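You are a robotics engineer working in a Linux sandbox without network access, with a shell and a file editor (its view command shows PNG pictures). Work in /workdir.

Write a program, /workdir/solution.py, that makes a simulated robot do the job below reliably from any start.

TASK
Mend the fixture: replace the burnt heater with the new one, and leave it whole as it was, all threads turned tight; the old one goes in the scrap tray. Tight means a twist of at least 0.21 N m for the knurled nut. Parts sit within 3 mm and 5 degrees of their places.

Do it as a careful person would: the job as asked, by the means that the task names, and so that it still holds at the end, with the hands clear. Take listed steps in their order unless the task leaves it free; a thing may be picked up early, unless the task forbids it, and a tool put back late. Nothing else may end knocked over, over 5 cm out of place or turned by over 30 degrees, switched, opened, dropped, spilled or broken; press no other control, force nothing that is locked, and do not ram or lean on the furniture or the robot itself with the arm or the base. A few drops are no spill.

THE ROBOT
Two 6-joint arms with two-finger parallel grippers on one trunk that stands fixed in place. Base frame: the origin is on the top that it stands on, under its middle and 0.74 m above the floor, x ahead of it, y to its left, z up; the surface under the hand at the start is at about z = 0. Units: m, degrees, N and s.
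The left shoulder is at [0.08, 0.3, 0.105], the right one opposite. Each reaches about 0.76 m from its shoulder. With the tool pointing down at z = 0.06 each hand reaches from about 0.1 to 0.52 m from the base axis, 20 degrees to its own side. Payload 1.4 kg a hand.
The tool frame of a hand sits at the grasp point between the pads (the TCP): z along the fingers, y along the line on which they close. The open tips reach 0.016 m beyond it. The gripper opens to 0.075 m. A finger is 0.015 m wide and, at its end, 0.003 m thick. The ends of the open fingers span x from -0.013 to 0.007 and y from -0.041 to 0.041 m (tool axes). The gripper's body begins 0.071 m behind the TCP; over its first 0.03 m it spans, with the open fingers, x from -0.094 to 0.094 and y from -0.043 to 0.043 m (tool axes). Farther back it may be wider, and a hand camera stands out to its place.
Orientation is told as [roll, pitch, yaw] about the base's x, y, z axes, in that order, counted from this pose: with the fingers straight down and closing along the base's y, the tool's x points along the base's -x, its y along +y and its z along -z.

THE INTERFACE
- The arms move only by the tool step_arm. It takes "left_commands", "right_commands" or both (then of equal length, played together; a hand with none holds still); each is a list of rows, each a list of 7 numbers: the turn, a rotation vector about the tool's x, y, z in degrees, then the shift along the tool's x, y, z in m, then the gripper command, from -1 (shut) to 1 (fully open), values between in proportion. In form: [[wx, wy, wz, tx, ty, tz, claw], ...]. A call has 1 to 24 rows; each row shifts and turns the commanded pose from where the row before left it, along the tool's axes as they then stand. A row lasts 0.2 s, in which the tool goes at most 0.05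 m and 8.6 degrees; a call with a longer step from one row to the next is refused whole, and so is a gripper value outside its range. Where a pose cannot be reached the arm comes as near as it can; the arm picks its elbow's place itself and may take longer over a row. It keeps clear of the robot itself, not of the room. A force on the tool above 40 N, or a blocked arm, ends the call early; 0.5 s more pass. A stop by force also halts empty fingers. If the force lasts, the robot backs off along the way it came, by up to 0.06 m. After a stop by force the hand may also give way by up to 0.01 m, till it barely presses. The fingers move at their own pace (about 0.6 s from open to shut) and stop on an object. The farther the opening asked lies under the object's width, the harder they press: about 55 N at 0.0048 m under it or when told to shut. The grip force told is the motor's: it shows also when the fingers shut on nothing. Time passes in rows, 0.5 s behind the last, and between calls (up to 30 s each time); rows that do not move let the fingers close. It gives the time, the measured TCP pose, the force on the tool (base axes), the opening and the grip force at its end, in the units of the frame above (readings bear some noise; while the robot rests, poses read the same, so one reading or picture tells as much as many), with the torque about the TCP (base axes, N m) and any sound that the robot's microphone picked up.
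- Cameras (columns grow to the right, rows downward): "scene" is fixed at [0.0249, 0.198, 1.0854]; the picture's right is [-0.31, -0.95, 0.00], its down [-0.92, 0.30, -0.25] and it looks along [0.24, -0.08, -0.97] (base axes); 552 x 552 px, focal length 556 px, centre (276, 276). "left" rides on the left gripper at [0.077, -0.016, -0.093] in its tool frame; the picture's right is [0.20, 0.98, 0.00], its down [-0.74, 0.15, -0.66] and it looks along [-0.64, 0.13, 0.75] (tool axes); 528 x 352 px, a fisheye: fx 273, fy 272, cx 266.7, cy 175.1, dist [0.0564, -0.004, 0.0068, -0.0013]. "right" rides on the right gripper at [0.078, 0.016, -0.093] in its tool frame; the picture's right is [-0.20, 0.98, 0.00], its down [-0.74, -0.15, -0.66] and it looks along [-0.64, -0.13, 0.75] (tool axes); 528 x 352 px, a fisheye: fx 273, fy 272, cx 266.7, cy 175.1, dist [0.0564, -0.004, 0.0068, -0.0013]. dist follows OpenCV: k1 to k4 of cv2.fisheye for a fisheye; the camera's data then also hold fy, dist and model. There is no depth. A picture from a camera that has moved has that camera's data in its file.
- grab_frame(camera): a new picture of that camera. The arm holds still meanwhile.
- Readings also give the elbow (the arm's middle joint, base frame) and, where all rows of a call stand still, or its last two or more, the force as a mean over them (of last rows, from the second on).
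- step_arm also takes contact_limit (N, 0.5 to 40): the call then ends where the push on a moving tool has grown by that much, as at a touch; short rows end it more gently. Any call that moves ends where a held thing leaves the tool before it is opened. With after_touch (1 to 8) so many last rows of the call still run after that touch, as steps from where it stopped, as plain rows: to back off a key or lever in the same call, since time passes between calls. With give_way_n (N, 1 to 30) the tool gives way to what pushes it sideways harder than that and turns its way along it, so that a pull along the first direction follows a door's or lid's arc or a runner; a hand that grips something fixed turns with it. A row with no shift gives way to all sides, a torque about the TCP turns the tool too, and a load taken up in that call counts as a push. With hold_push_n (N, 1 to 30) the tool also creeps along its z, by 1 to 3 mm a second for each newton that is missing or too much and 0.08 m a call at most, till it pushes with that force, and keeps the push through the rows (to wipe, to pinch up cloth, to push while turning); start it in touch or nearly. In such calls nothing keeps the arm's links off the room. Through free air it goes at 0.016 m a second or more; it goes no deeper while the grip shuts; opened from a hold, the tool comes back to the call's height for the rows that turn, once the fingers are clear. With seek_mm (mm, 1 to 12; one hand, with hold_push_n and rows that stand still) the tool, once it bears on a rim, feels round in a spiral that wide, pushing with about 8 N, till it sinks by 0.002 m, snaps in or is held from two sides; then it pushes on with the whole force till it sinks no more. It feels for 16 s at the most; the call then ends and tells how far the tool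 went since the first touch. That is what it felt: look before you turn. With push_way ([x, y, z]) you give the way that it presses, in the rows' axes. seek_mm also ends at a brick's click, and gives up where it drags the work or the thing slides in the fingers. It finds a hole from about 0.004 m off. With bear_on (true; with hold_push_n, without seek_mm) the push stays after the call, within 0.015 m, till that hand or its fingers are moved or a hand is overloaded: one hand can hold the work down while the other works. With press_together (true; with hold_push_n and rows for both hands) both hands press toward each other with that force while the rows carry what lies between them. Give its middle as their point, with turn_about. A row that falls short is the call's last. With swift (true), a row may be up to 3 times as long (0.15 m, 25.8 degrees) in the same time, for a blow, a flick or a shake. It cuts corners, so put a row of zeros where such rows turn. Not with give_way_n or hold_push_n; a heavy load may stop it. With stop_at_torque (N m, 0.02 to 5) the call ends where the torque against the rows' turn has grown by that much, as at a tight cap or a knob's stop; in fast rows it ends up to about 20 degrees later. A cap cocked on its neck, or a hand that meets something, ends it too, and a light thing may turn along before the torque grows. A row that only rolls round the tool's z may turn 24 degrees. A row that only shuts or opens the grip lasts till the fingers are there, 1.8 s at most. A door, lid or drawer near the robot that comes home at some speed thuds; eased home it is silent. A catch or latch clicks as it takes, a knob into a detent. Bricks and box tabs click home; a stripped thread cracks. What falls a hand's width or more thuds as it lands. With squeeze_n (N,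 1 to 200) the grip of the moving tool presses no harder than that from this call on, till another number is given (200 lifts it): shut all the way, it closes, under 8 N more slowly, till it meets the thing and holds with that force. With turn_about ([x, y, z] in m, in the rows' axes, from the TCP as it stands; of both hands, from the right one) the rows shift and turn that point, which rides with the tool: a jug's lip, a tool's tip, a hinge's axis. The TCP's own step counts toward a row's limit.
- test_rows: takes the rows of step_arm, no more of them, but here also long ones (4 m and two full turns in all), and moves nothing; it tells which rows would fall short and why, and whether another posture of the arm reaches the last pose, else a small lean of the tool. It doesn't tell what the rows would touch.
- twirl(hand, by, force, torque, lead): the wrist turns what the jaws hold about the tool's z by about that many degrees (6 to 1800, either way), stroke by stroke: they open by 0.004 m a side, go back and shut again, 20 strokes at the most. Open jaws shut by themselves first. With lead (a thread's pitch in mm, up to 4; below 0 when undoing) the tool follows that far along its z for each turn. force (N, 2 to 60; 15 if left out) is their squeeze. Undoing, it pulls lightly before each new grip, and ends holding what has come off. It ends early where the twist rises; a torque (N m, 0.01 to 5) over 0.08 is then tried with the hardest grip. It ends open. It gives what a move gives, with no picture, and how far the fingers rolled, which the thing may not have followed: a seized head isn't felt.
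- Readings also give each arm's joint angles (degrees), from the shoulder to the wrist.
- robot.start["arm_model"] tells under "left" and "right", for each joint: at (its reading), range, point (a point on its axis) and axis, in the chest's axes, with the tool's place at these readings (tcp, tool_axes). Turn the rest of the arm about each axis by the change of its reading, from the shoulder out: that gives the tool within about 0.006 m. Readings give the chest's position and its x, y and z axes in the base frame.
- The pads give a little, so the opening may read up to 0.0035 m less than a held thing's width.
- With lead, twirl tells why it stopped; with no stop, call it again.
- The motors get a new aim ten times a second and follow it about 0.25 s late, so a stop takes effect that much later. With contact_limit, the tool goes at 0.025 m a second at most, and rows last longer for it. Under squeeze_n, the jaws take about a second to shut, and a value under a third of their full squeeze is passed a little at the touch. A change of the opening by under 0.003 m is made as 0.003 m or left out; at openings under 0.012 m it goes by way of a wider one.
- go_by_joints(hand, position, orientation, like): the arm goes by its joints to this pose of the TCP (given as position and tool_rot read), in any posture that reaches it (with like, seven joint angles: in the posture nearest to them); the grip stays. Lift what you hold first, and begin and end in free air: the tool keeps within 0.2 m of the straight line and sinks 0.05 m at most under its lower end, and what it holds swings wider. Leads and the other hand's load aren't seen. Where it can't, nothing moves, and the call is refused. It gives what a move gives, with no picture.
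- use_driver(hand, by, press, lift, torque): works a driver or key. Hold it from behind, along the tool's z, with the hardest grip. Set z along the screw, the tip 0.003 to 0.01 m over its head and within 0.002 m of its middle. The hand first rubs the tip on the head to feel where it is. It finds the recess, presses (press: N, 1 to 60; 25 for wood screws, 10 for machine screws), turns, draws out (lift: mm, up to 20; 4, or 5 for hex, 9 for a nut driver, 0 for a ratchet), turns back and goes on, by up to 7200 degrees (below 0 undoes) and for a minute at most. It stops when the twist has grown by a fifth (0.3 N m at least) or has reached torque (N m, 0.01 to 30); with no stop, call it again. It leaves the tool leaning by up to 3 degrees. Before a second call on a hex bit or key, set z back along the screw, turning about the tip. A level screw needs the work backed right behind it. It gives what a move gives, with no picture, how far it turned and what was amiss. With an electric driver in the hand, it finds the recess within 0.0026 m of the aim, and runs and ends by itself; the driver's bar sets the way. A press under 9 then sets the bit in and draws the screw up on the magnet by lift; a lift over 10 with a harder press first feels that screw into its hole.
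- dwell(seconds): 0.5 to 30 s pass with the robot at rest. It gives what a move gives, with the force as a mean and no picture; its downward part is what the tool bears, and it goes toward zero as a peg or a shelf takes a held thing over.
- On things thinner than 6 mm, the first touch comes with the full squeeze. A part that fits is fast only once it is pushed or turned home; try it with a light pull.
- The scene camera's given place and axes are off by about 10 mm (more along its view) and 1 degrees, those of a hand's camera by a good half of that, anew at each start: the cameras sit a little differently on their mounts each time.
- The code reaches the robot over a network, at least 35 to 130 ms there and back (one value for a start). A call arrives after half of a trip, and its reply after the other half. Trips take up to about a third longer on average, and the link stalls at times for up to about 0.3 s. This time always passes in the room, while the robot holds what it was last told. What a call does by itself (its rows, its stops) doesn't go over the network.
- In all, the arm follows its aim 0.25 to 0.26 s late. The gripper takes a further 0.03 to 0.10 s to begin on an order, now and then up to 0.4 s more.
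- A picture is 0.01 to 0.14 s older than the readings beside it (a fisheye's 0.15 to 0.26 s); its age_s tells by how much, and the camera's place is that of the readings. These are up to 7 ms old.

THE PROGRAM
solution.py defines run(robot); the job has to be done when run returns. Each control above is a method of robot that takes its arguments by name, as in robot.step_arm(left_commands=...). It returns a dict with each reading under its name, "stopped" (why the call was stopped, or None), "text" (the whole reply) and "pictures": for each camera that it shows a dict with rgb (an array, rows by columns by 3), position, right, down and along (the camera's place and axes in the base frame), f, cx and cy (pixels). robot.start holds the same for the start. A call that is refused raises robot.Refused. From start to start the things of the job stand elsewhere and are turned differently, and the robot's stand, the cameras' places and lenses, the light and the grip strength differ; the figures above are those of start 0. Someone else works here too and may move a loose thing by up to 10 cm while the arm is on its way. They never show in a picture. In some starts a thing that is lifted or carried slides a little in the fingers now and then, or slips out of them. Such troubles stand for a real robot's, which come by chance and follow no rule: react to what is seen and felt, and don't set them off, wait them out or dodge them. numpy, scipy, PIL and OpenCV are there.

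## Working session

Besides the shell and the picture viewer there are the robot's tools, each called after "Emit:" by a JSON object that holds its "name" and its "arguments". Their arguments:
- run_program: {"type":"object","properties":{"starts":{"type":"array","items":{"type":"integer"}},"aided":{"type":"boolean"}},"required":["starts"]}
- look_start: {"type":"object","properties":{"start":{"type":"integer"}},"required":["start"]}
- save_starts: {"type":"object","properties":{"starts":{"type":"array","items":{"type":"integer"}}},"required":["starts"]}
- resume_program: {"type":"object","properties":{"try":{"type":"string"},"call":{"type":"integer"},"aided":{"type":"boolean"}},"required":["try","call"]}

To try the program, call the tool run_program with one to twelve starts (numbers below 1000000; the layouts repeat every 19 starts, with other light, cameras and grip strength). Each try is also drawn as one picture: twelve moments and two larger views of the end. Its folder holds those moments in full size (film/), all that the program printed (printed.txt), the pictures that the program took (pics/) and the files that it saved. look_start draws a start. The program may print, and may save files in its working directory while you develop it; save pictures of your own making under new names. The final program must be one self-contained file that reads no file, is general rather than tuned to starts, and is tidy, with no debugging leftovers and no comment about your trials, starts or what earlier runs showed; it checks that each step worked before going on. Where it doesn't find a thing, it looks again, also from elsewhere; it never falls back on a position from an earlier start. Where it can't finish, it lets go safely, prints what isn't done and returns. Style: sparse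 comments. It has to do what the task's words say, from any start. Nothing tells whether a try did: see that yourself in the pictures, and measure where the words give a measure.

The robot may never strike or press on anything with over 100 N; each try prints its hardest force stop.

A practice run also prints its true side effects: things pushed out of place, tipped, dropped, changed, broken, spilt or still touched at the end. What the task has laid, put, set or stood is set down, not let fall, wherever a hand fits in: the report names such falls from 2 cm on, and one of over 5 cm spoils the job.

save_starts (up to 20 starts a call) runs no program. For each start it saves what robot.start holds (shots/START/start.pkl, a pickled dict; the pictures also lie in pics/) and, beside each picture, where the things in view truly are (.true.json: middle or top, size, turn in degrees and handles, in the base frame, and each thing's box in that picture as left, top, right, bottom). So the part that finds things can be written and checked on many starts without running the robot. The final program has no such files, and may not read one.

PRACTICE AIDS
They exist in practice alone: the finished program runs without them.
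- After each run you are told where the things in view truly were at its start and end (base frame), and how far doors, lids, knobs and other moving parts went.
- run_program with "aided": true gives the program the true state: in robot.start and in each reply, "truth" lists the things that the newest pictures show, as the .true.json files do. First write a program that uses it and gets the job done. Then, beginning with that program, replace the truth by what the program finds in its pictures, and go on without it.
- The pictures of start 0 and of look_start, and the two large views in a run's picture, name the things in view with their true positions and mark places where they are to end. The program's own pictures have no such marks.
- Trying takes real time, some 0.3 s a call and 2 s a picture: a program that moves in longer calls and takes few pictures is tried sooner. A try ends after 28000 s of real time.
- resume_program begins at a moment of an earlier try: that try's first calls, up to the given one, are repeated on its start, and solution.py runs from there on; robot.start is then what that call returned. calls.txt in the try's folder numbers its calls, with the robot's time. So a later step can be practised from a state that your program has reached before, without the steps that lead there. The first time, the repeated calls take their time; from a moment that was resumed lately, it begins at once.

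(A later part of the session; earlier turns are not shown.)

```bash
cd /workdir; ls; ls src runs; cat kin.py; cat col_motion.py
```

```text
bundle.py
col_motion.py
dev.py
fing.pkl
fing2.pkl
fitfing.py
fitfing2.py
fitfix.py
kin.py
mont.py
pics
runs
shots
solution.py
src
start0
t1.py
t2.py
t3.py
v
views.pkl
views2.pkl
runs:
002_start0
003_start0
004_start1
004_start5
005_start1
005_start5
006_start0
006_start13
006_start5
006_start8

src:
geo.py
import numpy as np,pickle
from scipy.spatial.transform import Rotation as Rot
R0=np.diag([-1.,1,-1])
def rot(rpy): return Rot.from_euler('xyz',rpy,degrees=True).as_matrix()@R0
class Model:
    def __init__(s,start,side):
        m=start['arm_model'][side]
        s.use=[i for i,a in enumerate(m['axis']) if np.linalg.norm(a)>.5]
        c=np.array(start['chest position'])
        s.at=np.array(m['at'])[s.use];s.rng=np.array(m['range'])[s.use]
        s.pt=np.array(m['point'])[s.use]+c;s.ax=np.array(m['axis'])[s.use];s.ax/=np.linalg.norm(s.ax,axis=1)[:,None]
        s.tcp=np.array(m['tcp'])+c;s.R=Rot.from_matrix(np.array(m['tool_axes']).T).as_matrix()
    def fk(s,q):
        R=np.eye(3);t=np.zeros(3);P=[];A=[]
        for p,a,d in zip(s.pt,s.ax,np.radians(q-s.at)):
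            P.append(R@p+t);A.append(R@a)
            r=Rot.from_rotvec(a*d).as_matrix()
            t=t+R@(p-r@p);R=R@r
        return R@s.tcp+t,R@s.R,np.array(P),np.array(A)
    def ik(s,p,R,q=None):
        q=s.at.copy() if q is None else q.copy()
        for _ in range(60):
            pp,RR,P,A=s.fk(q)
            e=np.r_[p-pp,0.2*Rot.from_matrix(R@RR.T).as_rotvec()]
            if np.linalg.norm(e)<1e-5:break
            J=np.r_[np.cross(A,pp-P).T,0.2*A.T]
            d=np.linalg.solve(J.T@J+1e-5*np.eye(6),J.T@e)
            q+=np.degrees(d*min(1,0.4/np.abs(d).max()))
        return q,np.linalg.norm(e),min((q-s.rng[:,0]).min(),(s.rng[:,1]-q).min())
def rv(R): return Rot.from_matrix(R).as_rotvec()
def rm(v): return Rot.from_rotvec(v).as_matrix()
class Arm:
    def __init__(s,robot,side):
        s.robot=robot;s.side=side;s.m=Model(robot.start,side);s.q=s.m.at.copy();s.read(robot.start)
        s.aim=(s.p.copy(),s.R.copy());s.lead=np.zeros(6);s.g=1
    def read(s,r):
        s.r=r;s.p=np.array(r[s.side+'_position']);s.R=rot(r[s.side+'_tool_rot'])
        s.q=s.m.ik(s.p,s.R,np.array(r[s.side+'_joint angles'])[s.m.use])[0]
    def solve(s,p,R,q):
        b=s.m.pt[0];d=(p-b)*[1,1,0];d/=np.linalg.norm(d);t=np.array([d[1],-d[0],0])
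        for lean in range(0,60,2):
            qq,e,mg=s.m.ik(p,rm(t*np.radians(lean))@R,q)
            if e<1e-4 and mg>2.5:return qq
        raise Exception('no ik %s'%p)
    def band(s,q):
        r=np.hypot(*(s.m.fk(q)[0]-s.m.pt[0])[:2])
        return np.array([.37,.2+3.3*r,.85,.78,.75,.62]),np.array([0,-.2,0,-.08,0,0])
    def play(s,qs,hold=1):
        rows=[];p0,Rc=s.aim
        for q in qs:
            p,R,_,_=s.m.fk(q)
            v=rv(Rc.T@R);n=int(max(np.degrees(np.linalg.norm(v))/8.3,np.linalg.norm(p-p0)/.045))+1
            for i in range(n):
                rows.append([*np.degrees(v/n),*(Rc.T@(p-p0)/n),s.g]);Rc=Rc@rm(v/n)
            p0,Rc=p,R
        rows+=[[0]*6+[s.g]]*hold
        s.aim=(p0,Rc)
        for i in range(0,len(rows),24):
            r=s.robot.step_arm(**{s.side+'_commands':[[float(x) for x in r] for r in rows[i:i+24]]})
            s.read(r)
            if r['stopped'] or 'reach' in r['text']:
                print('STOP',r['stopped'],[l for l in r['text'].split('\n') if 'reach' in l]);s.aim=(s.p.copy(),s.R.copy());return
    def go(s,p,yaw,pitch=0):
        p=np.array(p,float);R=Rot.from_euler('z',yaw,degrees=True).as_matrix()@rot([0,-pitch,0])
        v=rv(s.R.T@R);n=int(max(np.linalg.norm(p-s.p)/.03,np.degrees(np.linalg.norm(v))/7.5))+1
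        q=s.q;qs=[]
        for i in range(1,n+1):
            qn=s.solve(s.p+(p-s.p)*i/n,s.R@rm(v*i/n),q)
            d,b=s.band(qn);dq=qn-q
            s.lead=np.where(abs(dq)>.1,np.sign(dq)*d+b,s.lead);q=qn;qs.append(q+s.lead)
        s.play(qs);s.qc=qs[-1]
        print(s.side,'go',p,yaw,np.round(1000*(s.p-p),1),np.round(s.q-q,2))
    def roll(s,a):
        qs=[s.qc+np.array([0,0,0,0,0,a*(i+1)/4]) for i in range(4)];s.qc=qs[-1];s.play(qs,2)
    def grip(s,gap):
        s.g=gap/.075*2-1;s.play([],4)
def run(robot):
    log=[]
    T={t['name']:t for t in robot.start['truth']}
    c=np.array(T['load bar']['centre'])*[1,1,0];fy=T['load bar']['yaw']+90
    F=Rot.from_euler('z',fy,degrees=True).as_matrix()
    arms=[Arm(robot,k) for k in('left','right')]
    def pic(a,tag):
        r=robot.grab_frame(camera=a.side)
        log.append(dict(tag=tag,side=a.side,pic=r['pictures'][a.side],q=a.q.copy(),p=a.p.copy(),R=a.R.copy(),gap=a.r[a.side+'_finger_gap'],reading={k:v for k,v in a.r.items() if k not in('pictures','truth')}))
    for a in arms:
        sg=1 if a.side=='left' else -1
        a.go(a.p*[1,1,0]+[-.01,0,max(.16,a.p[2])],0)
        a.go([.22,.36*sg,.16],20*sg)
        a.go([.15,.46*sg,.09],60*sg)
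        for g in (.075,.055,.03,.015,0):
            a.grip(g);pic(a,'fingers')
        a.grip(.075);a.go([.15,.46*sg,.16],60*sg)
    r=robot.grab_frame(camera='scene');log.append(dict(tag='scene',pic=r['pictures']['scene']))
    for a in arms:
        sg=1 if a.side=='left' else -1
        b=a.m.pt[0]
        if np.hypot(*(c-b)[:2])>.47: continue
        a.go([.22,.36*sg,.16],20*sg)
        az=np.degrees(np.arctan2(*(c-b)[1::-1]))
        for o in ([-.05,0,.15],[0,0,.155],[-.02,.08,.15],[-.02,-.08,.15]):
            p=c+F@o
            if np.hypot(*(p-b)[:2])>.46: continue
            a.go(p,fy);pic(a,'view')
        p=c+F@[-.03,0.02*sg,.15]
        a.go(p,az-80);pic(a,'roll')
        for k in range(5):
            a.roll(32*sg);pic(a,'roll')
        a.go(p,az)
        for o,yw,pt in (([-.14,0,.15],0,0),([-.14,0,.08],0,0),([-.17,.1*sg,.07],-35*sg,0),([-.17,.1*sg,.16],-35*sg,0),([-.06,.2*sg,.16],-70*sg,0),([-.06,.2*sg,.08],-70*sg,0),([-.06,.2*sg,.16],-70*sg,0),([-.1,.0,.2],0,15)):
            try: a.go(c+F@o,fy+yw,pt);pic(a,'view')
            except Exception as e: print(e)
        a.go([.2,.3*sg,.16],0);a.go([.15,.46*sg,.16],60*sg)
    pickle.dump(dict(start={k:v for k,v in robot.start.items()},log=log),open('log.pkl','wb'))
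```

```bash
cd /workdir; cat src/geo.py; cat fitfing.py; cat fitfix.py; cat dev.py
```

```text
import numpy as np
import cv2
from scipy.spatial import ConvexHull
from scipy.spatial.transform import Rotation

UP = np.array([0.0, 0.0, 1.0])


def turn(vector):
    return cv2.Rodrigues(np.asarray(vector, float))[0]


def turn_of(matrix):
    return Rotation.from_matrix(matrix).as_rotvec()


def pose(place=(0, 0, 0), axes=None, yaw=0.0):
    T = np.eye(4)
    T[:3, :3] = turn(UP * np.radians(yaw)) if axes is None else axes
    T[:3, 3] = place
    return T


def inv(T):
    return pose(-T[:3, :3].T @ T[:3, 3], T[:3, :3].T)


def apply(T, points):
    return np.asarray(points, float) @ T[:3, :3].T + T[:3, 3]


class Picture:
    def __init__(self, data):
        self.rgb = data["rgb"]
        self.pose = pose(data["position"], Rotation.from_matrix(np.c_[data["right"], data["down"], data["along"]]).as_matrix())
        self.focal = np.array([data["f"], data.get("fy", data["f"])])
        self.centre = np.array([data["cx"], data["cy"]]) - 0.5
        self.dist = data["dist"] if data.get("model") == "fisheye" else None
        self.size = np.array(self.rgb.shape[1::-1])
        self.soft = cv2.GaussianBlur(self.rgb.astype(np.float32), (0, 0), 0.5)
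        self.slope = [cv2.Scharr(self.soft, -1, *d) / 32 for d in ((1, 0), (0, 1))]
        self.level = cv2.GaussianBlur(self.soft.mean(2), (0, 0), 2) + 30
        self._fields = {}

    def field(self, reach):
        """Edge strength for eight directions, spread over some pixels."""
        if reach not in self._fields:
            gx, gy = self.slope
            xx, xy, yy = (cv2.GaussianBlur((a * b).sum(2), (0, 0), 0.8) for a, b in ((gx, gx), (gx, gy), (gy, gy)))
            angle = 0.5 * np.arctan2(2 * xy, xx - yy)
            contrast = np.maximum(np.hypot(xx - yy, 2 * xy) ** 0.5 - 1.5, 0) / self.level
            strength = contrast**2 / (contrast**2 + 0.08**2)
            disc = cv2.getStructuringElement(cv2.MORPH_ELLIPSE, (reach // 2 * 2 + 1,) * 2)
            layers = [cv2.dilate(strength * np.cos(angle - k * np.pi / 8) ** 16, disc) for k in range(8)]
            layers = np.array([cv2.GaussianBlur(layer, (0, 0), reach / 2.5) for layer in layers])
            self._fields[reach] = layers - 0.6 * layers.mean(0)
        return self._fields[reach]

    def support(self, points, steps, reach):
        """How well each set of edge points (camera frame) lies on edges."""
        pixels, normals, _ = outline(self, points, steps)
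        way = np.rint(np.arctan2(normals[..., 1], normals[..., 0]) * 8 / np.pi).astype(int) % 8
        at = np.clip(np.rint(pixels), 0, self.size - 1).astype(int)
        return np.where(self.inside(pixels), self.field(reach)[way, at[..., 1], at[..., 0]], 0.1).mean(-1)

    def _bend(self, angle):
        a = angle * angle
        k = self.dist
        return angle * (1 + a * (k[0] + a * (k[1] + a * (k[2] + a * k[3]))))

    def project(self, points):
        xy, z = points[..., :2], points[..., 2:]
        if self.dist is None:
            return xy / np.maximum(z, 1e-3) * self.focal + self.centre
        r = np.sqrt((xy * xy).sum(-1, keepdims=True)) + 1e-12
        return xy / r * self._bend(np.minimum(np.arctan2(r, z), 1.6)) * self.focal + self.centre

    def rays(self, pixels):
        xy = (np.asarray(pixels, float) - self.centre) / self.focal
        if self.dist is None:
            v = np.concatenate([xy, np.ones_like(xy[..., :1])], -1)
            return v / np.linalg.norm(v, axis=-1, keepdims=True)
        r = np.linalg.norm(xy, axis=-1, keepdims=True) + 1e-12
        table = np.linspace(0, 1.5, 600)
        angle = np.interp(r, self._bend(table), table)
        return np.concatenate([xy / r * np.sin(angle), np.cos(angle)], -1)

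    def inside(self, pixels, margin=3):
        return ((pixels > margin) & (pixels < self.size - 1 - margin)).all(-1)

    def sample(self, image, pixels):
        p = pixels.astype(np.float32)
        return cv2.remap(image, p[..., 0], p[..., 1], cv2.INTER_LINEAR, borderMode=cv2.BORDER_REPLICATE)


class Prism:
    def __init__(self, outline, low, high, smooth=False, solid=True, edges="tbs", step=0.0015):
        o = np.asarray(outline, float)
        side = np.roll(o, -1, 0) - o
        out = np.c_[side[:, 1], -side[:, 0], np.zeros(len(o))] / np.linalg.norm(side, axis=1)[:, None]
        self.solid = solid
        self.normals = np.r_[out, [UP, -UP]]
        self.offsets = np.r_[(out[:, :2] * o).sum(1), high, -low]
        self.lines = []
        for i in range(len(o)):
            a, b = o[i], o[i] + side[i]
            if "t" in edges:
                self.lines.append(([*a, high], [*b, high], UP, out[i] if solid else UP, False))
            if "b" in edges:
                self.lines.append(([*a, low], [*b, low], -UP, out[i] if solid else -UP, False))
            if "s" in edges:
                self.lines.append(([*a, low], [*a, high], out[i - 1], out[i], smooth))

    def depth(self, origin, rays, grow=-0.0002):
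        along = rays @ self.normals.T
        room = self.offsets + grow - self.normals @ origin
        t = room / np.where(np.abs(along) < 1e-12, 1e-12, along)
        enter = np.where(along < 0, t, 0).max(1)
        leave = np.where(along >= 0, t, np.inf).min(1)
        return np.where(enter < leave, enter, np.inf)


def box(x, y, length, width, low, high, **kw):
    corners = np.array([[-1, -1], [1, -1], [1, 1], [-1, 1]]) * [length / 2, width / 2] + [x, y]
    return Prism(corners, low, high, **kw)


def rod(x, y, diameter, low, high, sides=24, phase=0.0, **kw):
    a = np.radians(np.arange(sides) * 360 / sides + phase)
    return Prism(np.c_[np.cos(a), np.sin(a)] * diameter / 2 * (1.004 if sides > 8 else 1) + [x, y], low, high, smooth=sides > 8, **kw)


class Shape:
    def __init__(self, prisms, step=0.0015):
        self.solids = [p for p in prisms if p.solid]
        rows = []
        for k, p in enumerate(prisms):
            for a, b, n1, n2, smooth in p.lines:
                a, b = np.array(a), np.array(b)
                length = np.linalg.norm(b - a)
                n = max(1, round(length / step))
                rows += [np.r_[a + (b - a) * (i + 0.5) / n, (b - a) / n, n1, n2, smooth, k] for i in range(n)]
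        rows = np.array(rows)
        self.points, self.steps, self.n1, self.n2 = np.split(rows[:, :12], 4, 1)
        self.smooth = rows[:, 12] > 0
        self.owner = rows[:, 13].astype(int)

    def depth(self, view, rays, grow=-0.0002):
        back = inv(view)
        local = rays @ view[:3, :3]
        return np.min([s.depth(back[:3, 3], local, grow) for s in self.solids], 0)

    def seen(self, picture, view, others=()):
        """Indices of the edge points that show; view is the pose in the camera's frame."""
        sight = inv(view)[:3, 3] - self.points
        f1, f2 = (sight * self.n1).sum(1) > 0, (sight * self.n2).sum(1) > 0
        points = apply(view, self.points)
        keep = np.where(self.smooth, f1 != f2, f1 | f2) & (points[:, 2] > 0.01)
        index = np.flatnonzero(keep & picture.inside(picture.project(points)))
        for shape, where, grow in [(self, view, -0.0002), *others]:
            if len(index):
                index = index[shape.depth(where, points[index], grow) > 1]
        return index


def outline(picture, points, steps):
    """Pixels, normals and weights of edge points given in the camera's frame."""
    pixels = picture.project(points)
    way = picture.project(points + steps) - pixels
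    length = np.linalg.norm(way, axis=-1) + 1e-9
    return pixels, way[..., ::-1] * [1, -1] / length[..., None], np.minimum(length, 4) / 4


def edges_near(picture, pixels, normals, reach):
    """Offsets and strengths (0 to 1) of the best few edges across each point."""
    spots = pixels[:, None] + np.arange(-reach - 1, reach + 2)[:, None] * normals[:, None]
    gx, gy = (picture.sample(g, spots) for g in picture.slope)
    nx, ny = normals[:, 0, None, None], normals[:, 1, None, None]
    across = np.linalg.norm(gx * nx + gy * ny, axis=2)
    along = np.linalg.norm(gx * ny - gy * nx, axis=2)
    a, b, c = across[:, :-2], across[:, 1:-1], across[:, 2:]
    contrast = np.maximum(across - 1.5 * along - 1, 0)[:, 1:-1] / picture.sample(picture.level, spots)[:, 1:-1]
    strength = np.where((b >= a) & (b > c) & picture.inside(spots[:, 1:-1], 1), contrast**2 / (contrast**2 + 0.07**2), 0)
    offsets = np.arange(-reach, reach + 1) + np.clip((a - c) / np.minimum(2 * (a + c - 2 * b), -1e-6), -0.5, 0.5)
    best = np.argsort(-strength, 1)[:, :5]
    return np.take_along_axis(offsets, best, 1), np.take_along_axis(strength, best, 1)


def nudge(change):
    return pose(change[:3], turn(change[3:]))


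def refine(picture, shape, view, slack, others=(), reaches=(8, 4, 2), guess=None):
    """Fits the shape's edges to the picture.

    slack is the covariance of a nudge in the shape's own frame. Returns the
    view, the share of the outline found, its length and the information matrix.
    """
    back = inv(view if guess is None else guess)
    prior = np.linalg.inv(slack)
    for reach in reaches:
        index = shape.seen(picture, view, others)
        if len(index) < 12:
            return view, 0.0, 0.0, np.zeros((6, 6))
        local = shape.points[index]
        points = apply(view, local)
        pixels, normals, weight = outline(picture, points, shape.steps[index] @ view[:3, :3].T)
        offsets, strength = edges_near(picture, pixels, normals, reach)
        pull = np.stack([((picture.project(points + 1e-5 * axis) - pixels) * normals).sum(1) for axis in view[:3, :3].T], 1) / 1e-5
        J = np.c_[pull, np.cross(local, pull)]
        off = back @ view
        off = np.r_[off[:3, 3], turn_of(off[:3, :3])]
        change = np.zeros(6)
        for spread in np.geomspace(reach / 2, max(0.6, reach / 6), 6):
            miss = offsets - (J @ change)[:, None]
            match = strength * np.exp(-0.5 * (miss / spread) ** 2)
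            share = match / (match.sum(1, keepdims=True) + 0.15) * weight[:, None] / (3 * spread**2)
            info = J.T @ (J * share.sum(1)[:, None])
            change = np.linalg.solve(info + prior, J.T @ (share * offsets).sum(1) - prior @ off)
        view = view @ nudge(change)
    miss = offsets - (J @ change)[:, None]
    found = (strength * np.exp(-0.5 * miss**2)).max(1)
    return view, found @ weight / weight.sum(), weight.sum(), info


def slack_of(shift, tilt):
    return np.diag(np.r_[np.ones(3) * shift, np.radians(np.ones(3) * tilt)] ** 2)


FINGER = np.array([[7, 2.98, 16], [7, 7.66, -10.5], [7, 23.73, -49.2], [7, 0.3, 16.5], [-6.5, -0.3, 14.1], [-45.17, 1.9, -29.6]]) / 1000


class Fingers(Shape):
    """The fingers' outline and bulk in the tool's frame."""

    def __init__(self, gap):
        points, steps, faces, self.solids = [], [], [], []
        for side in (-1, 1):
            corners = (FINGER + [0, gap / 2, 0]) * [1, side, 1]
            for a, b, n, inner in ((0, 1, 14, 0), (1, 2, 24, 0), (4, 5, 30, 1), (3, 4, 4, 1)):
                step = (corners[b] - corners[a]) * 0.9 / n
                points += [corners[a] + step * (i + 0.5 + n / 18) for i in range(n)]
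                steps += [step] * n
                faces += [[0.06, -side, 0] if inner else [1, 0, 0]] * n
            for slices in (((16, -7, 3), (-10.5, -28, 7.7)), ((-10.5, -28, 7.7), (-49, -62, 23.7), (-90, -62, 25))):
                hull = [[x / 1000, side * (gap / 2 + y / 1000), z / 1000] for z, far, out in slices for x in (7, far) for y in (0, out)]
                self.solids.append(Hull(hull))
        self.solids.append(box(-0.03, 0, 0.076, 0.13, -0.12, -0.057))
        self.points, self.steps = np.array(points), np.array(steps)
        self.n1 = self.n2 = np.array(faces, float)

    def seen(self, picture, view, others=()):
        points = apply(view, self.points)
        facing = ((inv(view)[:3, 3] - self.points) * self.n1).sum(1) > 0.012
        return np.flatnonzero(facing & picture.inside(picture.project(points)))


class Hull(Prism):
    def __init__(self, corners):
        planes = np.unique(ConvexHull(corners).equations.round(7), axis=0)
        self.normals, self.offsets = planes[:, :3], -planes[:, 3]
from dev import *
from scipy.optimize import least_squares
from scipy.spatial import ConvexHull
import glob
# finger params (mm): near x fixed 7, tip z fixed 16
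names=['tipo','tipfar','k1y','k1z','k2y','k2z','by','bz','bin','bfar','tipin']
P0=np.array([2.4,-6.8,7.1,-11,23,-50,24,-58,3.5,-73,-.2])
def lines(P):
    t,tf,k1y,k1z,k2y,k2z,by,bz,bi,bf,ti=P
    bz=-58
    return [((7,t,16),(7,k1y,k1z)),((7,k1y,k1z),(7,k2y,k2z)),((7,k2y,k2z),(7,by,bz)),((tf,ti,16),(bf,bi,bz)),((7,ti,16),(tf,ti,16)),((7,ti,16),(7,t,16)),((7,ti,16),(7,bi,bz))]
NS=[14,24,2,30,4,1,0]
def samples(P,gap):
    pts=[];st=[];ids=[]
    for s in(-1,1):
        for k,((a,b),n) in enumerate(zip(lines(P),NS)):
            a=np.array(a)/1000;b=np.array(b)/1000
            for i in range(n):
                f=(i+.5)/n*(.6 if k==3 else 1)
                pts.append((a+(b-a)*f+[0,gap/2,0])*[1,s,1]);st.append((b-a)/n*[1,s,1]);ids.append(k+(s>0)*10)
    return np.array(pts),np.array(st),np.array(ids)
def vis(M,pts,ids):
    s=np.where(ids>=10,1,-1);k=ids%10
    return ~np.isin(k,(3,4))|((pts[:,1]-M[1,3])*s>0.004)
def NOM(side):
    s=1 if side=='left' else -1
    return pose([.0775,-.016*s,-.093],Rotation.from_matrix(np.c_[[.2035*s,.979,0],[-.738,.153*s,-.657],[-.643,.1335*s,.754]]).as_matrix())
if __name__=='__main__':
    sets=[]
    for d in sorted(glob.glob('runs/006_*')):
        D=pickle.load(open(d+'/log.pkl','rb'))
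        for side in('left','right'):
            L=[l for l in D['log'] if l['tag']=='fingers' and l['side']==side]
            if side=='left' and d[-2:] in('13','t8'): continue
            sets.append((d,side,[(Picture(l['pic']),l['gap']) for l in L]))
    Ms=[]
    for d,side,pics in sets:
        G=np.array(np.meshgrid(*[np.arange(-.021,.0211,.002)]*3)).reshape(3,-1).T
        M=NOM(side);sc=0
        for pic,g in pics[:3:2]:
            pts,st,ids=samples(P0,g);v=vis(M,pts,ids)
            sc=sc+pic.support((pts[v]-G[:,None]-M[:3,3])@M[:3,:3],st[v]@M[:3,:3],5)
        print(d,side,G[np.argmax(sc)],sc.max());Ms.append(pose(G[np.argmax(sc)])@M)
    P=P0.copy()
    for it,reach in enumerate((5,4,3,2,2)):
        obs=[]
        for (d,side,pics),M in zip(sets,Ms):
            o=[]
            for pic,g in pics:
                pts,st,ids=samples(P,g);v=vis(M,pts,ids);V=inv(M)
                px,n,w=outline(pic,apply(V,pts[v]),st[v]@V[:3,:3].T)
                off,s=edges_near(pic,px,n,reach);o.append((pic,g,v,px+n*off[:,:1],n,s[:,0]*(s[:,0]>.5)))
            obs.append(o)
        def res(x):
            Pn=P+x[:len(P)];out=[];cache={}
            for k,(o,M) in enumerate(zip(obs,Ms)):
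                c=x[len(P)+6*k:][:6]*[1e-3,1e-3,1e-3,.01745,.01745,.01745];Mn=M@nudge(c);V=inv(Mn)
                for pic,g,v,t,n,w in o:
                    if g not in cache: cache[g]=samples(Pn,g)[0]
                    out.append(((pic.project(apply(V,cache[g][v]))-t)*n).sum(1)*w)
                out.append(np.degrees(turn_of(Mn[:3,:3]@NOM(sets[k][1])[:3,:3].T))*.5)
            return np.concatenate(out)
        r=least_squares(res,np.zeros(len(P)+6*len(Ms)),loss='soft_l1',f_scale=.4,max_nfev=8)
        P=P+r.x[:len(P)];Ms=[M@nudge(r.x[len(P)+6*k:][:6]*[1e-3,1e-3,1e-3,.01745,.01745,.01745]) for k,M in enumerate(Ms)]
        print(np.std(r.fun),np.median(abs(r.fun)),dict(zip(names,P.round(2).tolist())))
    ims=[]
    for (d,side,pics),M in zip(sets,Ms):
        print(d,side,(M[:3,3]-NOM(side)[:3,3])*1000,np.degrees(turn_of(M[:3,:3]@NOM(side)[:3,:3].T)))
        pic,g=pics[0];pts,st,ids=samples(P,g);v=vis(M,pts,ids)
        ims.append(draw(pic,[(pic.project(apply(inv(M),pts[v])),(255,0,0))],2,(10,100,490,352)))
    sheet(ims,'v/a.png',2)
    pickle.dump((P,{(d,s):M for (d,s,_),M in zip(sets,Ms)}),open('fing.pkl','wb'))
from dev import *
from scipy.optimize import least_squares
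import glob
from fitfing import NOM
G=dict(pl=210,pw=110,ph=12,bl=66,bw=62,bh=24,by=0,sb=50,fl=80,fw=54,hub=15,hz=99,post=12.5,pinx=48,pind=12,cx=115,cl=20,cw=20,ch=20,nd=30,barw=26,barl=188,sl=112,sw=54)
def build(g):
    g={k:v/1000 for k,v in g.items()}
    class o:pass
    o.__dict__;[setattr(o,k,v) for k,v in g.items()]
    return [box(0,0,o.pl,o.pw,0,o.ph,edges='t'),box(0,o.by,o.bl,o.bw,o.ph,o.bh),box(0,0,.032,.032,.018,.046,edges=''),box(0,0,o.sl,o.sw,.046,o.sb),box(0,0,o.fl,o.fw,o.sb,.073,edges='s'),box(0,0,o.barl,o.barw,.073,.085),
     *[p for s in(-1,1) for p in (rod(.08*s,0,o.nd,o.hz,.109),rod(.08*s,0,o.hub,.085,o.hz,edges='sb'),rod(.08*s,0,o.post,o.ph,.07,edges='s'),rod(o.pinx*s,0,o.pind,o.ph,.044,edges='s'),box(o.cx*s,0,o.cl,o.cw,0,o.ch,edges='t'))]]
def coarse(pic,S,V,others,reach=8):
    idx=S.seen(pic,V,others);idx=idx[::max(1,len(idx)//200)]
    P=apply(V,S.points[idx]);T=S.steps[idx]@V[:3,:3].T
    a=np.radians(np.arange(-8,8.1,1));Rs=np.array([turn([x,y,z]) for x in a for y in a for z in np.radians([-3,0,3])])
    sc=pic.support(P@Rs.transpose(0,2,1),T@Rs.transpose(0,2,1),reach)
    return pose(axes=Rs[np.argmax(sc)])@V
def load():
    V,MM=pickle.load(open('fing2.pkl','rb'));out=[]
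    for (d,side),M in MM.items():
        D=pickle.load(open(d+'/log.pkl','rb'))
        t=[t for t in D['start']['truth'] if t['name']=='load bar'][0];F=pose([*t['centre'][:2],0],yaw=t['yaw'])
        for i,l in enumerate(D['log']):
            if l['tag'] in('view','roll') and l['side']==side: out.append(dict(l,d=d,i=i,M=M,F=F,pic=Picture(l['pic']),start=D['start']))
    return out
if __name__=='__main__':
    L=load();S=Shape(build(G));ims=[]
    for l in L:
        pic=l['pic'];V0=inv(pose(l['p'],l['R'])@l['M'])@l['F'];l['oth']=[(Fingers(l['gap']),inv(l['M']),.001)]
        V=coarse(pic,S,V0,l['oth'])
        l['V'],l['sc'],l['n'],_=refine(pic,S,V,slack_of(.02,5),l['oth'],(12,8,4,3))
    print([round(float(l['sc']),2) for l in L])
    pickle.dump([l['V'] for l in L],open('views.pkl','wb'))
    sheet([draw(l['pic'],[(l['pic'].project(apply(l['V'],S.points[S.seen(l['pic'],l['V'],l['oth'])][::2])),(255,255,0))],2,(30,0,500,300)) for l in [L[i] for i in(0,5,11,15)]],'v/a.png',2)
import sys;sys.path.insert(0,'src')
from geo import *
import pickle
from PIL import Image
np.set_printoptions(linewidth=200,suppress=True,precision=4)
def draw(pic,items,scale=3,crop=None):
    im=cv2.resize(pic.rgb,None,fx=scale,fy=scale,interpolation=cv2.INTER_CUBIC)
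    for px,col in items:
        for u,v in (px+.5)*scale-.5:
            cv2.circle(im,(int(round(u*4)),int(round(v*4))),4,col,-1,shift=2)
    if crop: im=im[crop[1]*scale:crop[3]*scale,crop[0]*scale:crop[2]*scale]
    return im
def sheet(ims,out,cols=3):
    h=max(i.shape[0] for i in ims);w=max(i.shape[1] for i in ims)
    M=np.zeros((h*((len(ims)+cols-1)//cols),w*cols,3),np.uint8)
    for k,i in enumerate(ims): M[h*(k//cols):h*(k//cols)+i.shape[0],w*(k%cols):w*(k%cols)+i.shape[1]]=i
    Image.fromarray(M).save(out)
```

View /workdir/start0/pics/000_scene.png

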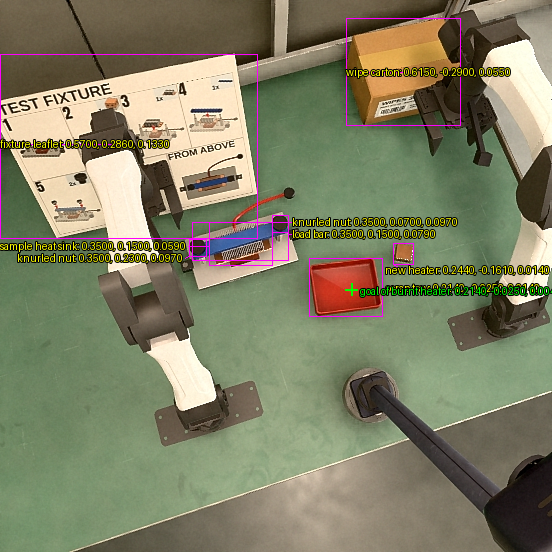

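```bash
cd /workdir; cat shots/0/pics/*scene*.true.json | head -c 5000; ls shots/0 shots/0/pics; cat fitfing2.py t3.py bundle.py; ls v; cat runs/006_start0/printed.txt | tail -40
```

```text
{"time_s": 0.0, "things": [{"name": "new heater", "centre": [0.244, -0.161, 0.014], "size": [0.032, 0.032, 0.028], "yaw": -27.0, "tilt": 0, "foot_top_z": [0.0, 0.028], "box": [393, 243, 413, 264]}, {"name": "sample heat sink", "centre": [0.35, 0.15, 0.059], "size": [0.112, 0.054, 0.027], "yaw": -90.0, "tilt": 0, "foot_top_z": [0.046, 0.073], "box": [209, 222, 272, 265]}, {"name": "load bar", "centre": [0.35, 0.15, 0.079], "size": [0.188, 0.026, 0.012], "yaw": -90.0, "tilt": 0, "foot_top_z": [0.073, 0.085], "box": [192, 222, 288, 260]}, {"name": "knurled nut", "centre": [0.35, 0.23, 0.097], "size": [0.03, 0.03, 0.024], "yaw": -90.0, "tilt": 0, "foot_top_z": [0.085, 0.109], "box": [189, 239, 206, 256]}, {"name": "knurled nut", "centre": [0.35, 0.07, 0.097], "size": [0.03, 0.03, 0.024], "yaw": -90.0, "tilt": 0, "foot_top_z": [0.085, 0.109], "box": [272, 215, 288, 232]}, {"name": "mend scrap", "top": [0.214, -0.025, 0.004], "size": [0.124, 0.094], "yaw": 80.0}, {"name": "fixture leaflet", "centre": [0.57, 0.286, 0.133], "size": [0.42, 0.193, 0.265], "yaw": -94.0, "tilt": 0, "foot_top_z": [0.0, 0.265], "box": [0, 54, 257, 238]}, {"name": "wipe carton", "centre": [0.615, -0.29, 0.055], "size": [0.2, 0.15, 0.11], "yaw": -94.0, "tilt": 0, "foot_top_z": [0.0, 0.11], "box": [346, 18, 460, 125]}, {"name": "scrap tray", "centre": [0.214, -0.025, 0.014], "size": [0.13, 0.1, 0.028], "yaw": 80.0, "tilt": 0, "foot_top_z": [0.0, 0.028], "box": [309, 258, 382, 316]}, {"name": "solder spool", "centre": [0.64, 0.64, 0.02], "size": [0.054, 0.054, 0.04], "yaw": -70.0, "tilt": 0, "foot_top_z": [0.0, 0.04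]}]}shots/0:
pics
start.pkl

shots/0/pics:
000_left.json
000_left.png
000_left.true.json
000_right.json
000_right.png
000_right.true.json
000_scene.json
000_scene.png
000_scene.true.json
from dev import *
from scipy.optimize import least_squares
import glob
from fitfing import NOM
# vertices: tip outer, knee1, knee2, tip inner near, tip inner far, far low
V0=np.array([[7,2.45,16],[7,7.2,-11],[7,22.9,-49.6],[7,-.2,16],[-6.5,-.2,16],[-46.4,1.9,-28.4]]*2,float).reshape(2,6,3)
LINES=[(0,1,14),(1,2,24),(4,5,30),(3,4,4)]
def samples(V,gap,side):
    pts=[];st=[];ids=[];m=1 if side=='left' else -1
    for j,s in enumerate((-m,m)):
        for k,(a,b,n) in enumerate(LINES):
            a=V[j,a]/1000;b=V[j,b]/1000;f=(np.arange(n)+.5)[:,None]/n*.9+.05
            pts.append((a+(b-a)*f+[0,gap/2,0])*[1,s,1]);st.append(np.tile((b-a)/n*[1,s,1],(n,1)));ids+=[k+(s>0)*10]*n
    return np.concatenate(pts),np.concatenate(st),np.array(ids)
def vis(M,pts,ids):
    s=np.where(ids>=10,1,-1);k=ids%10
    return ~np.isin(k,(2,3))|((pts[:,1]-M[1,3])*s>0.006)
if __name__=='__main__':
    P,MM=pickle.load(open('fing.pkl','rb'))
    sets=[];Ms=[]
    for (d,side),M in MM.items():
        D=pickle.load(open(d+'/log.pkl','rb'))
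        sets.append((d,side,[(Picture(l['pic']),l['gap']) for l in D['log'] if l['tag']=='fingers' and l['side']==side and l['gap']>.005]));Ms.append(M)
    V=V0.copy();U=np.array([1e-3]*3+[.01745]*3)
    for it,reach in enumerate((4,3,2,2)):
        obs=[]
        for (d,side,pics),M in zip(sets,Ms):
            o=[]
            for pic,g in pics:
                pts,st,ids=samples(V,g,side);v=vis(M,pts,ids);W=inv(M)
                px,n,w=outline(pic,apply(W,pts[v]),st[v]@W[:3,:3].T)
                off,s=edges_near(pic,px,n,reach);o.append((pic,g,v,px+n*off[:,:1],n,s[:,0]*(s[:,0]>.5),ids[v]))
            obs.append(o)
        def res(x):
            Vn=V+x[:36].reshape(2,6,3);out=[];cache={}
            for k,(o,M) in enumerate(zip(obs,Ms)):
                Mn=M@nudge(x[36+6*k:][:6]*U);W=inv(Mn);side=sets[k][1]
                for pic,g,v,t,n,w,_ in o:
                    if (g,side) not in cache: cache[g,side]=samples(Vn,g,side)[0]
                    out.append(((pic.project(apply(W,cache[g,side][v]))-t)*n).sum(1)*w)
                out.append(np.degrees(turn_of(Mn[:3,:3]@NOM(side)[:3,:3].T))*.5)
            out.append((Vn-V0).ravel()*.1);out.append((Vn[:,0].mean(0)-V0[0,0])[[0,2]]*5);out.append([5*(Vn[0,3,1]-Vn[1,3,1])])
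            return np.concatenate(out)
        r=least_squares(res,np.zeros(36+6*len(Ms)),loss='soft_l1',f_scale=.3,max_nfev=10)
        V=V+r.x[:36].reshape(2,6,3);Ms=[M@nudge(r.x[36+6*k:][:6]*U) for k,M in enumerate(Ms)]
        print(np.std(r.fun),np.median(abs(r.fun)))
    print(V.round(2))
    for (d,side,pics),M,o in zip(sets,Ms,obs):
        print(d,side,(M[:3,3]-NOM(side)[:3,3])*1000,np.degrees(turn_of(M[:3,:3]@NOM(side)[:3,:3].T)))
        for pic,g,v,t,n,w,ids in o[::3]:
            e=((pic.project(apply(inv(M),samples(V,g,side)[0][v]))-t)*n).sum(1)
            print('    ',g,{int(k):round(float(np.median(e[(ids==k)&(w>0)])),1) for k in set(ids) if ((ids==k)&(w>0)).any()})
    pickle.dump((V,{(d,s):M for (d,s,_),M in zip(sets,Ms)}),open('fing2.pkl','wb'))
from fitfix import *
from kin import Model
G.update(pl=210.5,ph=10.6,bl=60,bw=60,bh=24.3,sb=52,fl=77.5,hub=16,hz=99.3,post=13,pinx=49,cx=113,cl=25,cw=20.5,ch=14.3,nd=29.5,barw=25.7,sl=111.5)
L=load();S=Shape(build(G))
for l,V in zip(L,pickle.load(open('views2.pkl','rb'))):
    l['V'],l['sc'],l['n'],l['info']=refine(l['pic'],S,V,slack_of(.02,5),[(Fingers(l['gap']),inv(l['M']),.001)],(3,2,2))
keys=sorted({(l['d'],l['side']) for l in L})
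np.set_printoptions(formatter={'float':lambda x:'%6.2f'%x})
U=np.array([1e-3]*3+[.01745]*3)
def log(T): return np.r_[T[:3,3],turn_of(T[:3,:3])]
for key in keys:
    Q=[l for l in L if (l['d'],l['side'])==key];m=Model(Q[0]['start'],key[1])
    def errs(x):
        out=[]
        for l in Q:
            p,R,_,_=m.fk(l['q']+x[:6]);M=l['M']@nudge(x[6:12]*U)
            out.append(log(inv(l['V'])@inv(pose(p,R)@M)@l['F']@nudge(x[12:]*U)))
        return np.array(out)
    W=[np.linalg.cholesky(np.linalg.inv(np.linalg.inv(l['info']+np.eye(6))*1+np.diag((U*[.3,.3,.3,.05,.05,.05])**2))).T for l in Q]
    r=least_squares(lambda x:np.r_[np.concatenate([w@e for w,e in zip(W,errs(x))]),x[:6]/3,x[6:12]/3,x[12:]/[1,1,.3,.05,.05,.3]],np.zeros(18),loss='soft_l1')
    M=Q[0]['M'];Mn=M@nudge(r.x[6:12]*U);D=Mn@inv(M)
    print(key,'dq',r.x[:6],'tool shift',log(D)/U,'fix',r.x[12:])
    if key[0][-2:] in('t0','t8'):
      for l,e in zip(Q,errs(r.x)): print('   ',l['tag'],e/U,'sd',np.sqrt(np.diag(np.linalg.inv(l['info'])))/U,round(l['sc'],2))
from dev import *
def bundle(build,G,free,L,reaches=(4,3,2,2,2),verbose=True):
    """L: dicts with pic,V,oth"""
    G=dict(G)
    for reach in reaches:
        S=Shape(build(G),.001507)
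        dP=np.stack([(Shape(build({**G,k:G[k]+1e-4}),.001507).points-S.points)/1e-4 for k in free],2)
        rows=[]
        for l in L:
            pic,V=l['pic'],l['V'];idx=S.seen(pic,V,l['oth'])
            if len(idx)<10: continue
            loc=S.points[idx];pts=apply(V,loc)
            px,n,w=outline(pic,pts,S.steps[idx]@V[:3,:3].T);off,st=edges_near(pic,px,n,reach)
            pull=np.stack([((pic.project(pts+1e-5*a)-px)*n).sum(1) for a in V[:3,:3].T],1)/1e-5
            rows.append([l,np.c_[pull,np.cross(loc,pull)],np.einsum('ni,nik->nk',pull,dP[idx]),off,st,w,np.zeros(6)])
        g=np.zeros(len(free))
        for sp in np.geomspace(reach/2,.5,5):
            H=np.eye(len(free))*.5;b=np.zeros(len(free));tmp=[];tot=0;cnt=0
            for l,J,K,off,st,w,c in rows:
                miss=off-(J@c+K@g)[:,None];m=st*np.exp(-.5*(miss/sp)**2);sh=m/(m.sum(1,keepdims=True)+.15)*w[:,None]/sp**2
                W=sh.sum(1);y=(sh*off).sum(1);A=np.linalg.inv(J.T@(J*W[:,None])+l.get('prior',np.eye(6)*1e2));B=J.T@(K*W[:,None])
                H+=K.T@(K*W[:,None])-B.T@A@B;b+=K.T@y-B.T@A@(J.T@y);tmp.append((A,B,J.T@y));tot+=m.max(1)@w;cnt+=w.sum()
            g=np.linalg.solve(H,b)
            for r,(A,B,y) in zip(rows,tmp): r[6]=A@(y-B@g)
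        for r in rows: r[0]['V']=r[0]['V']@nudge(r[6])
        for k,d in zip(free,g): G[k]+=d
        if verbose: print(round(tot/cnt,3),{k:round(float(G[k]),2) for k in free})
    print('sd',dict(zip(free,np.sqrt(np.diag(np.linalg.inv(H))).round(2).tolist())))
    return G
a.png
c0.png
m0.png
m1.png
m2.png
left go [0.3875 0.2944 0.16  ] 0 [ 0.6 -0.5  1.2] [ 0.14 -1.02  0.97 -1.15  0.08 -0.07]
left go [0.22 0.36 0.16] 20 [-1.2  0.9  0.5] [ 0.21 -0.16  0.01  0.14  0.7   0.21]
left go [0.15 0.46 0.09] 60 [-1.4  0.   0.1] [-0.33  0.04 -0.02  0.18  0.   -0.23]
left go [0.15 0.46 0.16] 60 [ 1.4 -1.9  0. ] [ 0.38 -0.29  0.22 -0.03 -0.2   0.48]
right go [ 0.388  -0.2937  0.16  ] 0 [ 1.2 -0.8  4.9] [-0.08 -1.    0.06 -0.56  0.09 -0.09]
right go [ 0.22 -0.36  0.16] -20 [-0.7 -0.4  1.4] [ 0.28 -0.15 -0.22  0.27  0.6   0.38]
right go [ 0.15 -0.46  0.09] -60 [ 0.1 -0.2 -0.6] [-0.13 -0.02  0.14 -0.21 -0.2  -0.23]
right go [ 0.15 -0.46  0.16] -60 [ 2.8 -1.  -2.2] [ 0.1   0.51  0.1  -0.51 -0.4   0.6 ]
left go [0.22 0.36 0.16] 20 [-0.1 -4.6 -1.9] [ 0.27 -0.24  0.67 -0.22 -1.1   0.37]
left go [0.3  0.15 0.15] 0.0 [-2.9 -0.3 -1.7] [ 0.31 -0.04  0.53  0.1   0.03  0.31]
left go [0.35  0.15  0.155] 0.0 [-1.1  0.3 -1.4] [-0.03 -0.08  0.47 -0.13 -0.09  0.06]
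left go [0.33 0.23 0.15] 0.0 [-1.4  1.4  1.5] [-0.11 -0.49  0.21  0.13  0.24  0.19]
left go [0.33 0.07 0.15] 0.0 [-3.7 -0.9 -2.5] [ 0.43 -0.22  0.96 -0.28 -0.09  0.02]
left go [0.32 0.17 0.15] -107.3418157149185 [0.6 1.1 1.4] [-0.16 -0.44  0.17 -0.21  0.15 -0.12]
left go [0.32 0.17 0.15] -27.341815714918496 [ 0.8  3.  -1.1] [-0.28  0.39 -0.13  0.33  0.61  0.16]
left go [0.21 0.15 0.15] 0.0 [-2.8  4.1  3. ] [-0.5  -1.1   0.29  0.63 -0.24 -0.7 ]
left go [0.21 0.15 0.08] 0.0 [-2.2  1.9 -0.6] [-0.22 -0.2   0.41  0.25 -0.23 -0.02]
STOP None ["left hand out of reach, approached as far as the arm can: row 5 (row 5: the arm would meet the robot's body; short by 0.017 m and 6.0 degrees)"]
left go [0.18 0.25 0.07] -35.0 [  5.6 -16.9   2.4] [ 2.2   3.21 -2.6  -0.51 -0.1   9.2 ]
left go [0.18 0.25 0.16] -35.0 [-2.6  6.  -0.9] [-1.71 -1.25  0.87  0.24 -0.47 -2.48]
left go [0.29 0.35 0.16] -70.0 [ 0.5  2.4 -5. ] [-0.58  0.77  0.49 -0.34 -0.07 -0.98]
left go [0.29 0.35 0.08] -70.0 [-3.5  0.6 -5.1] [-0.16  0.52  0.78  0.04 -0.08 -1.36]
left go [0.29 0.35 0.16] -70.0 [-0.7  1.1 -5.2] [-0.21  0.51  0.79 -0.25 -0.   -1.21]
left go [0.25 0.15 0.2 ] 0.0 [-5.3  3.6 -3. ] [-0.31 -0.78  1.35  0.03 -1.05 -2.24]
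left go [0.2  0.3  0.16] 0 [-3.3  4.5 -1.3] [-1.64 -0.04  0.45  0.41 -0.45 -2.44]
left go [0.15 0.46 0.16] 60 [-0.6  5.4 -2.8] [ 0.02  1.28 -0.35 -0.46  0.81 -1.18]
```

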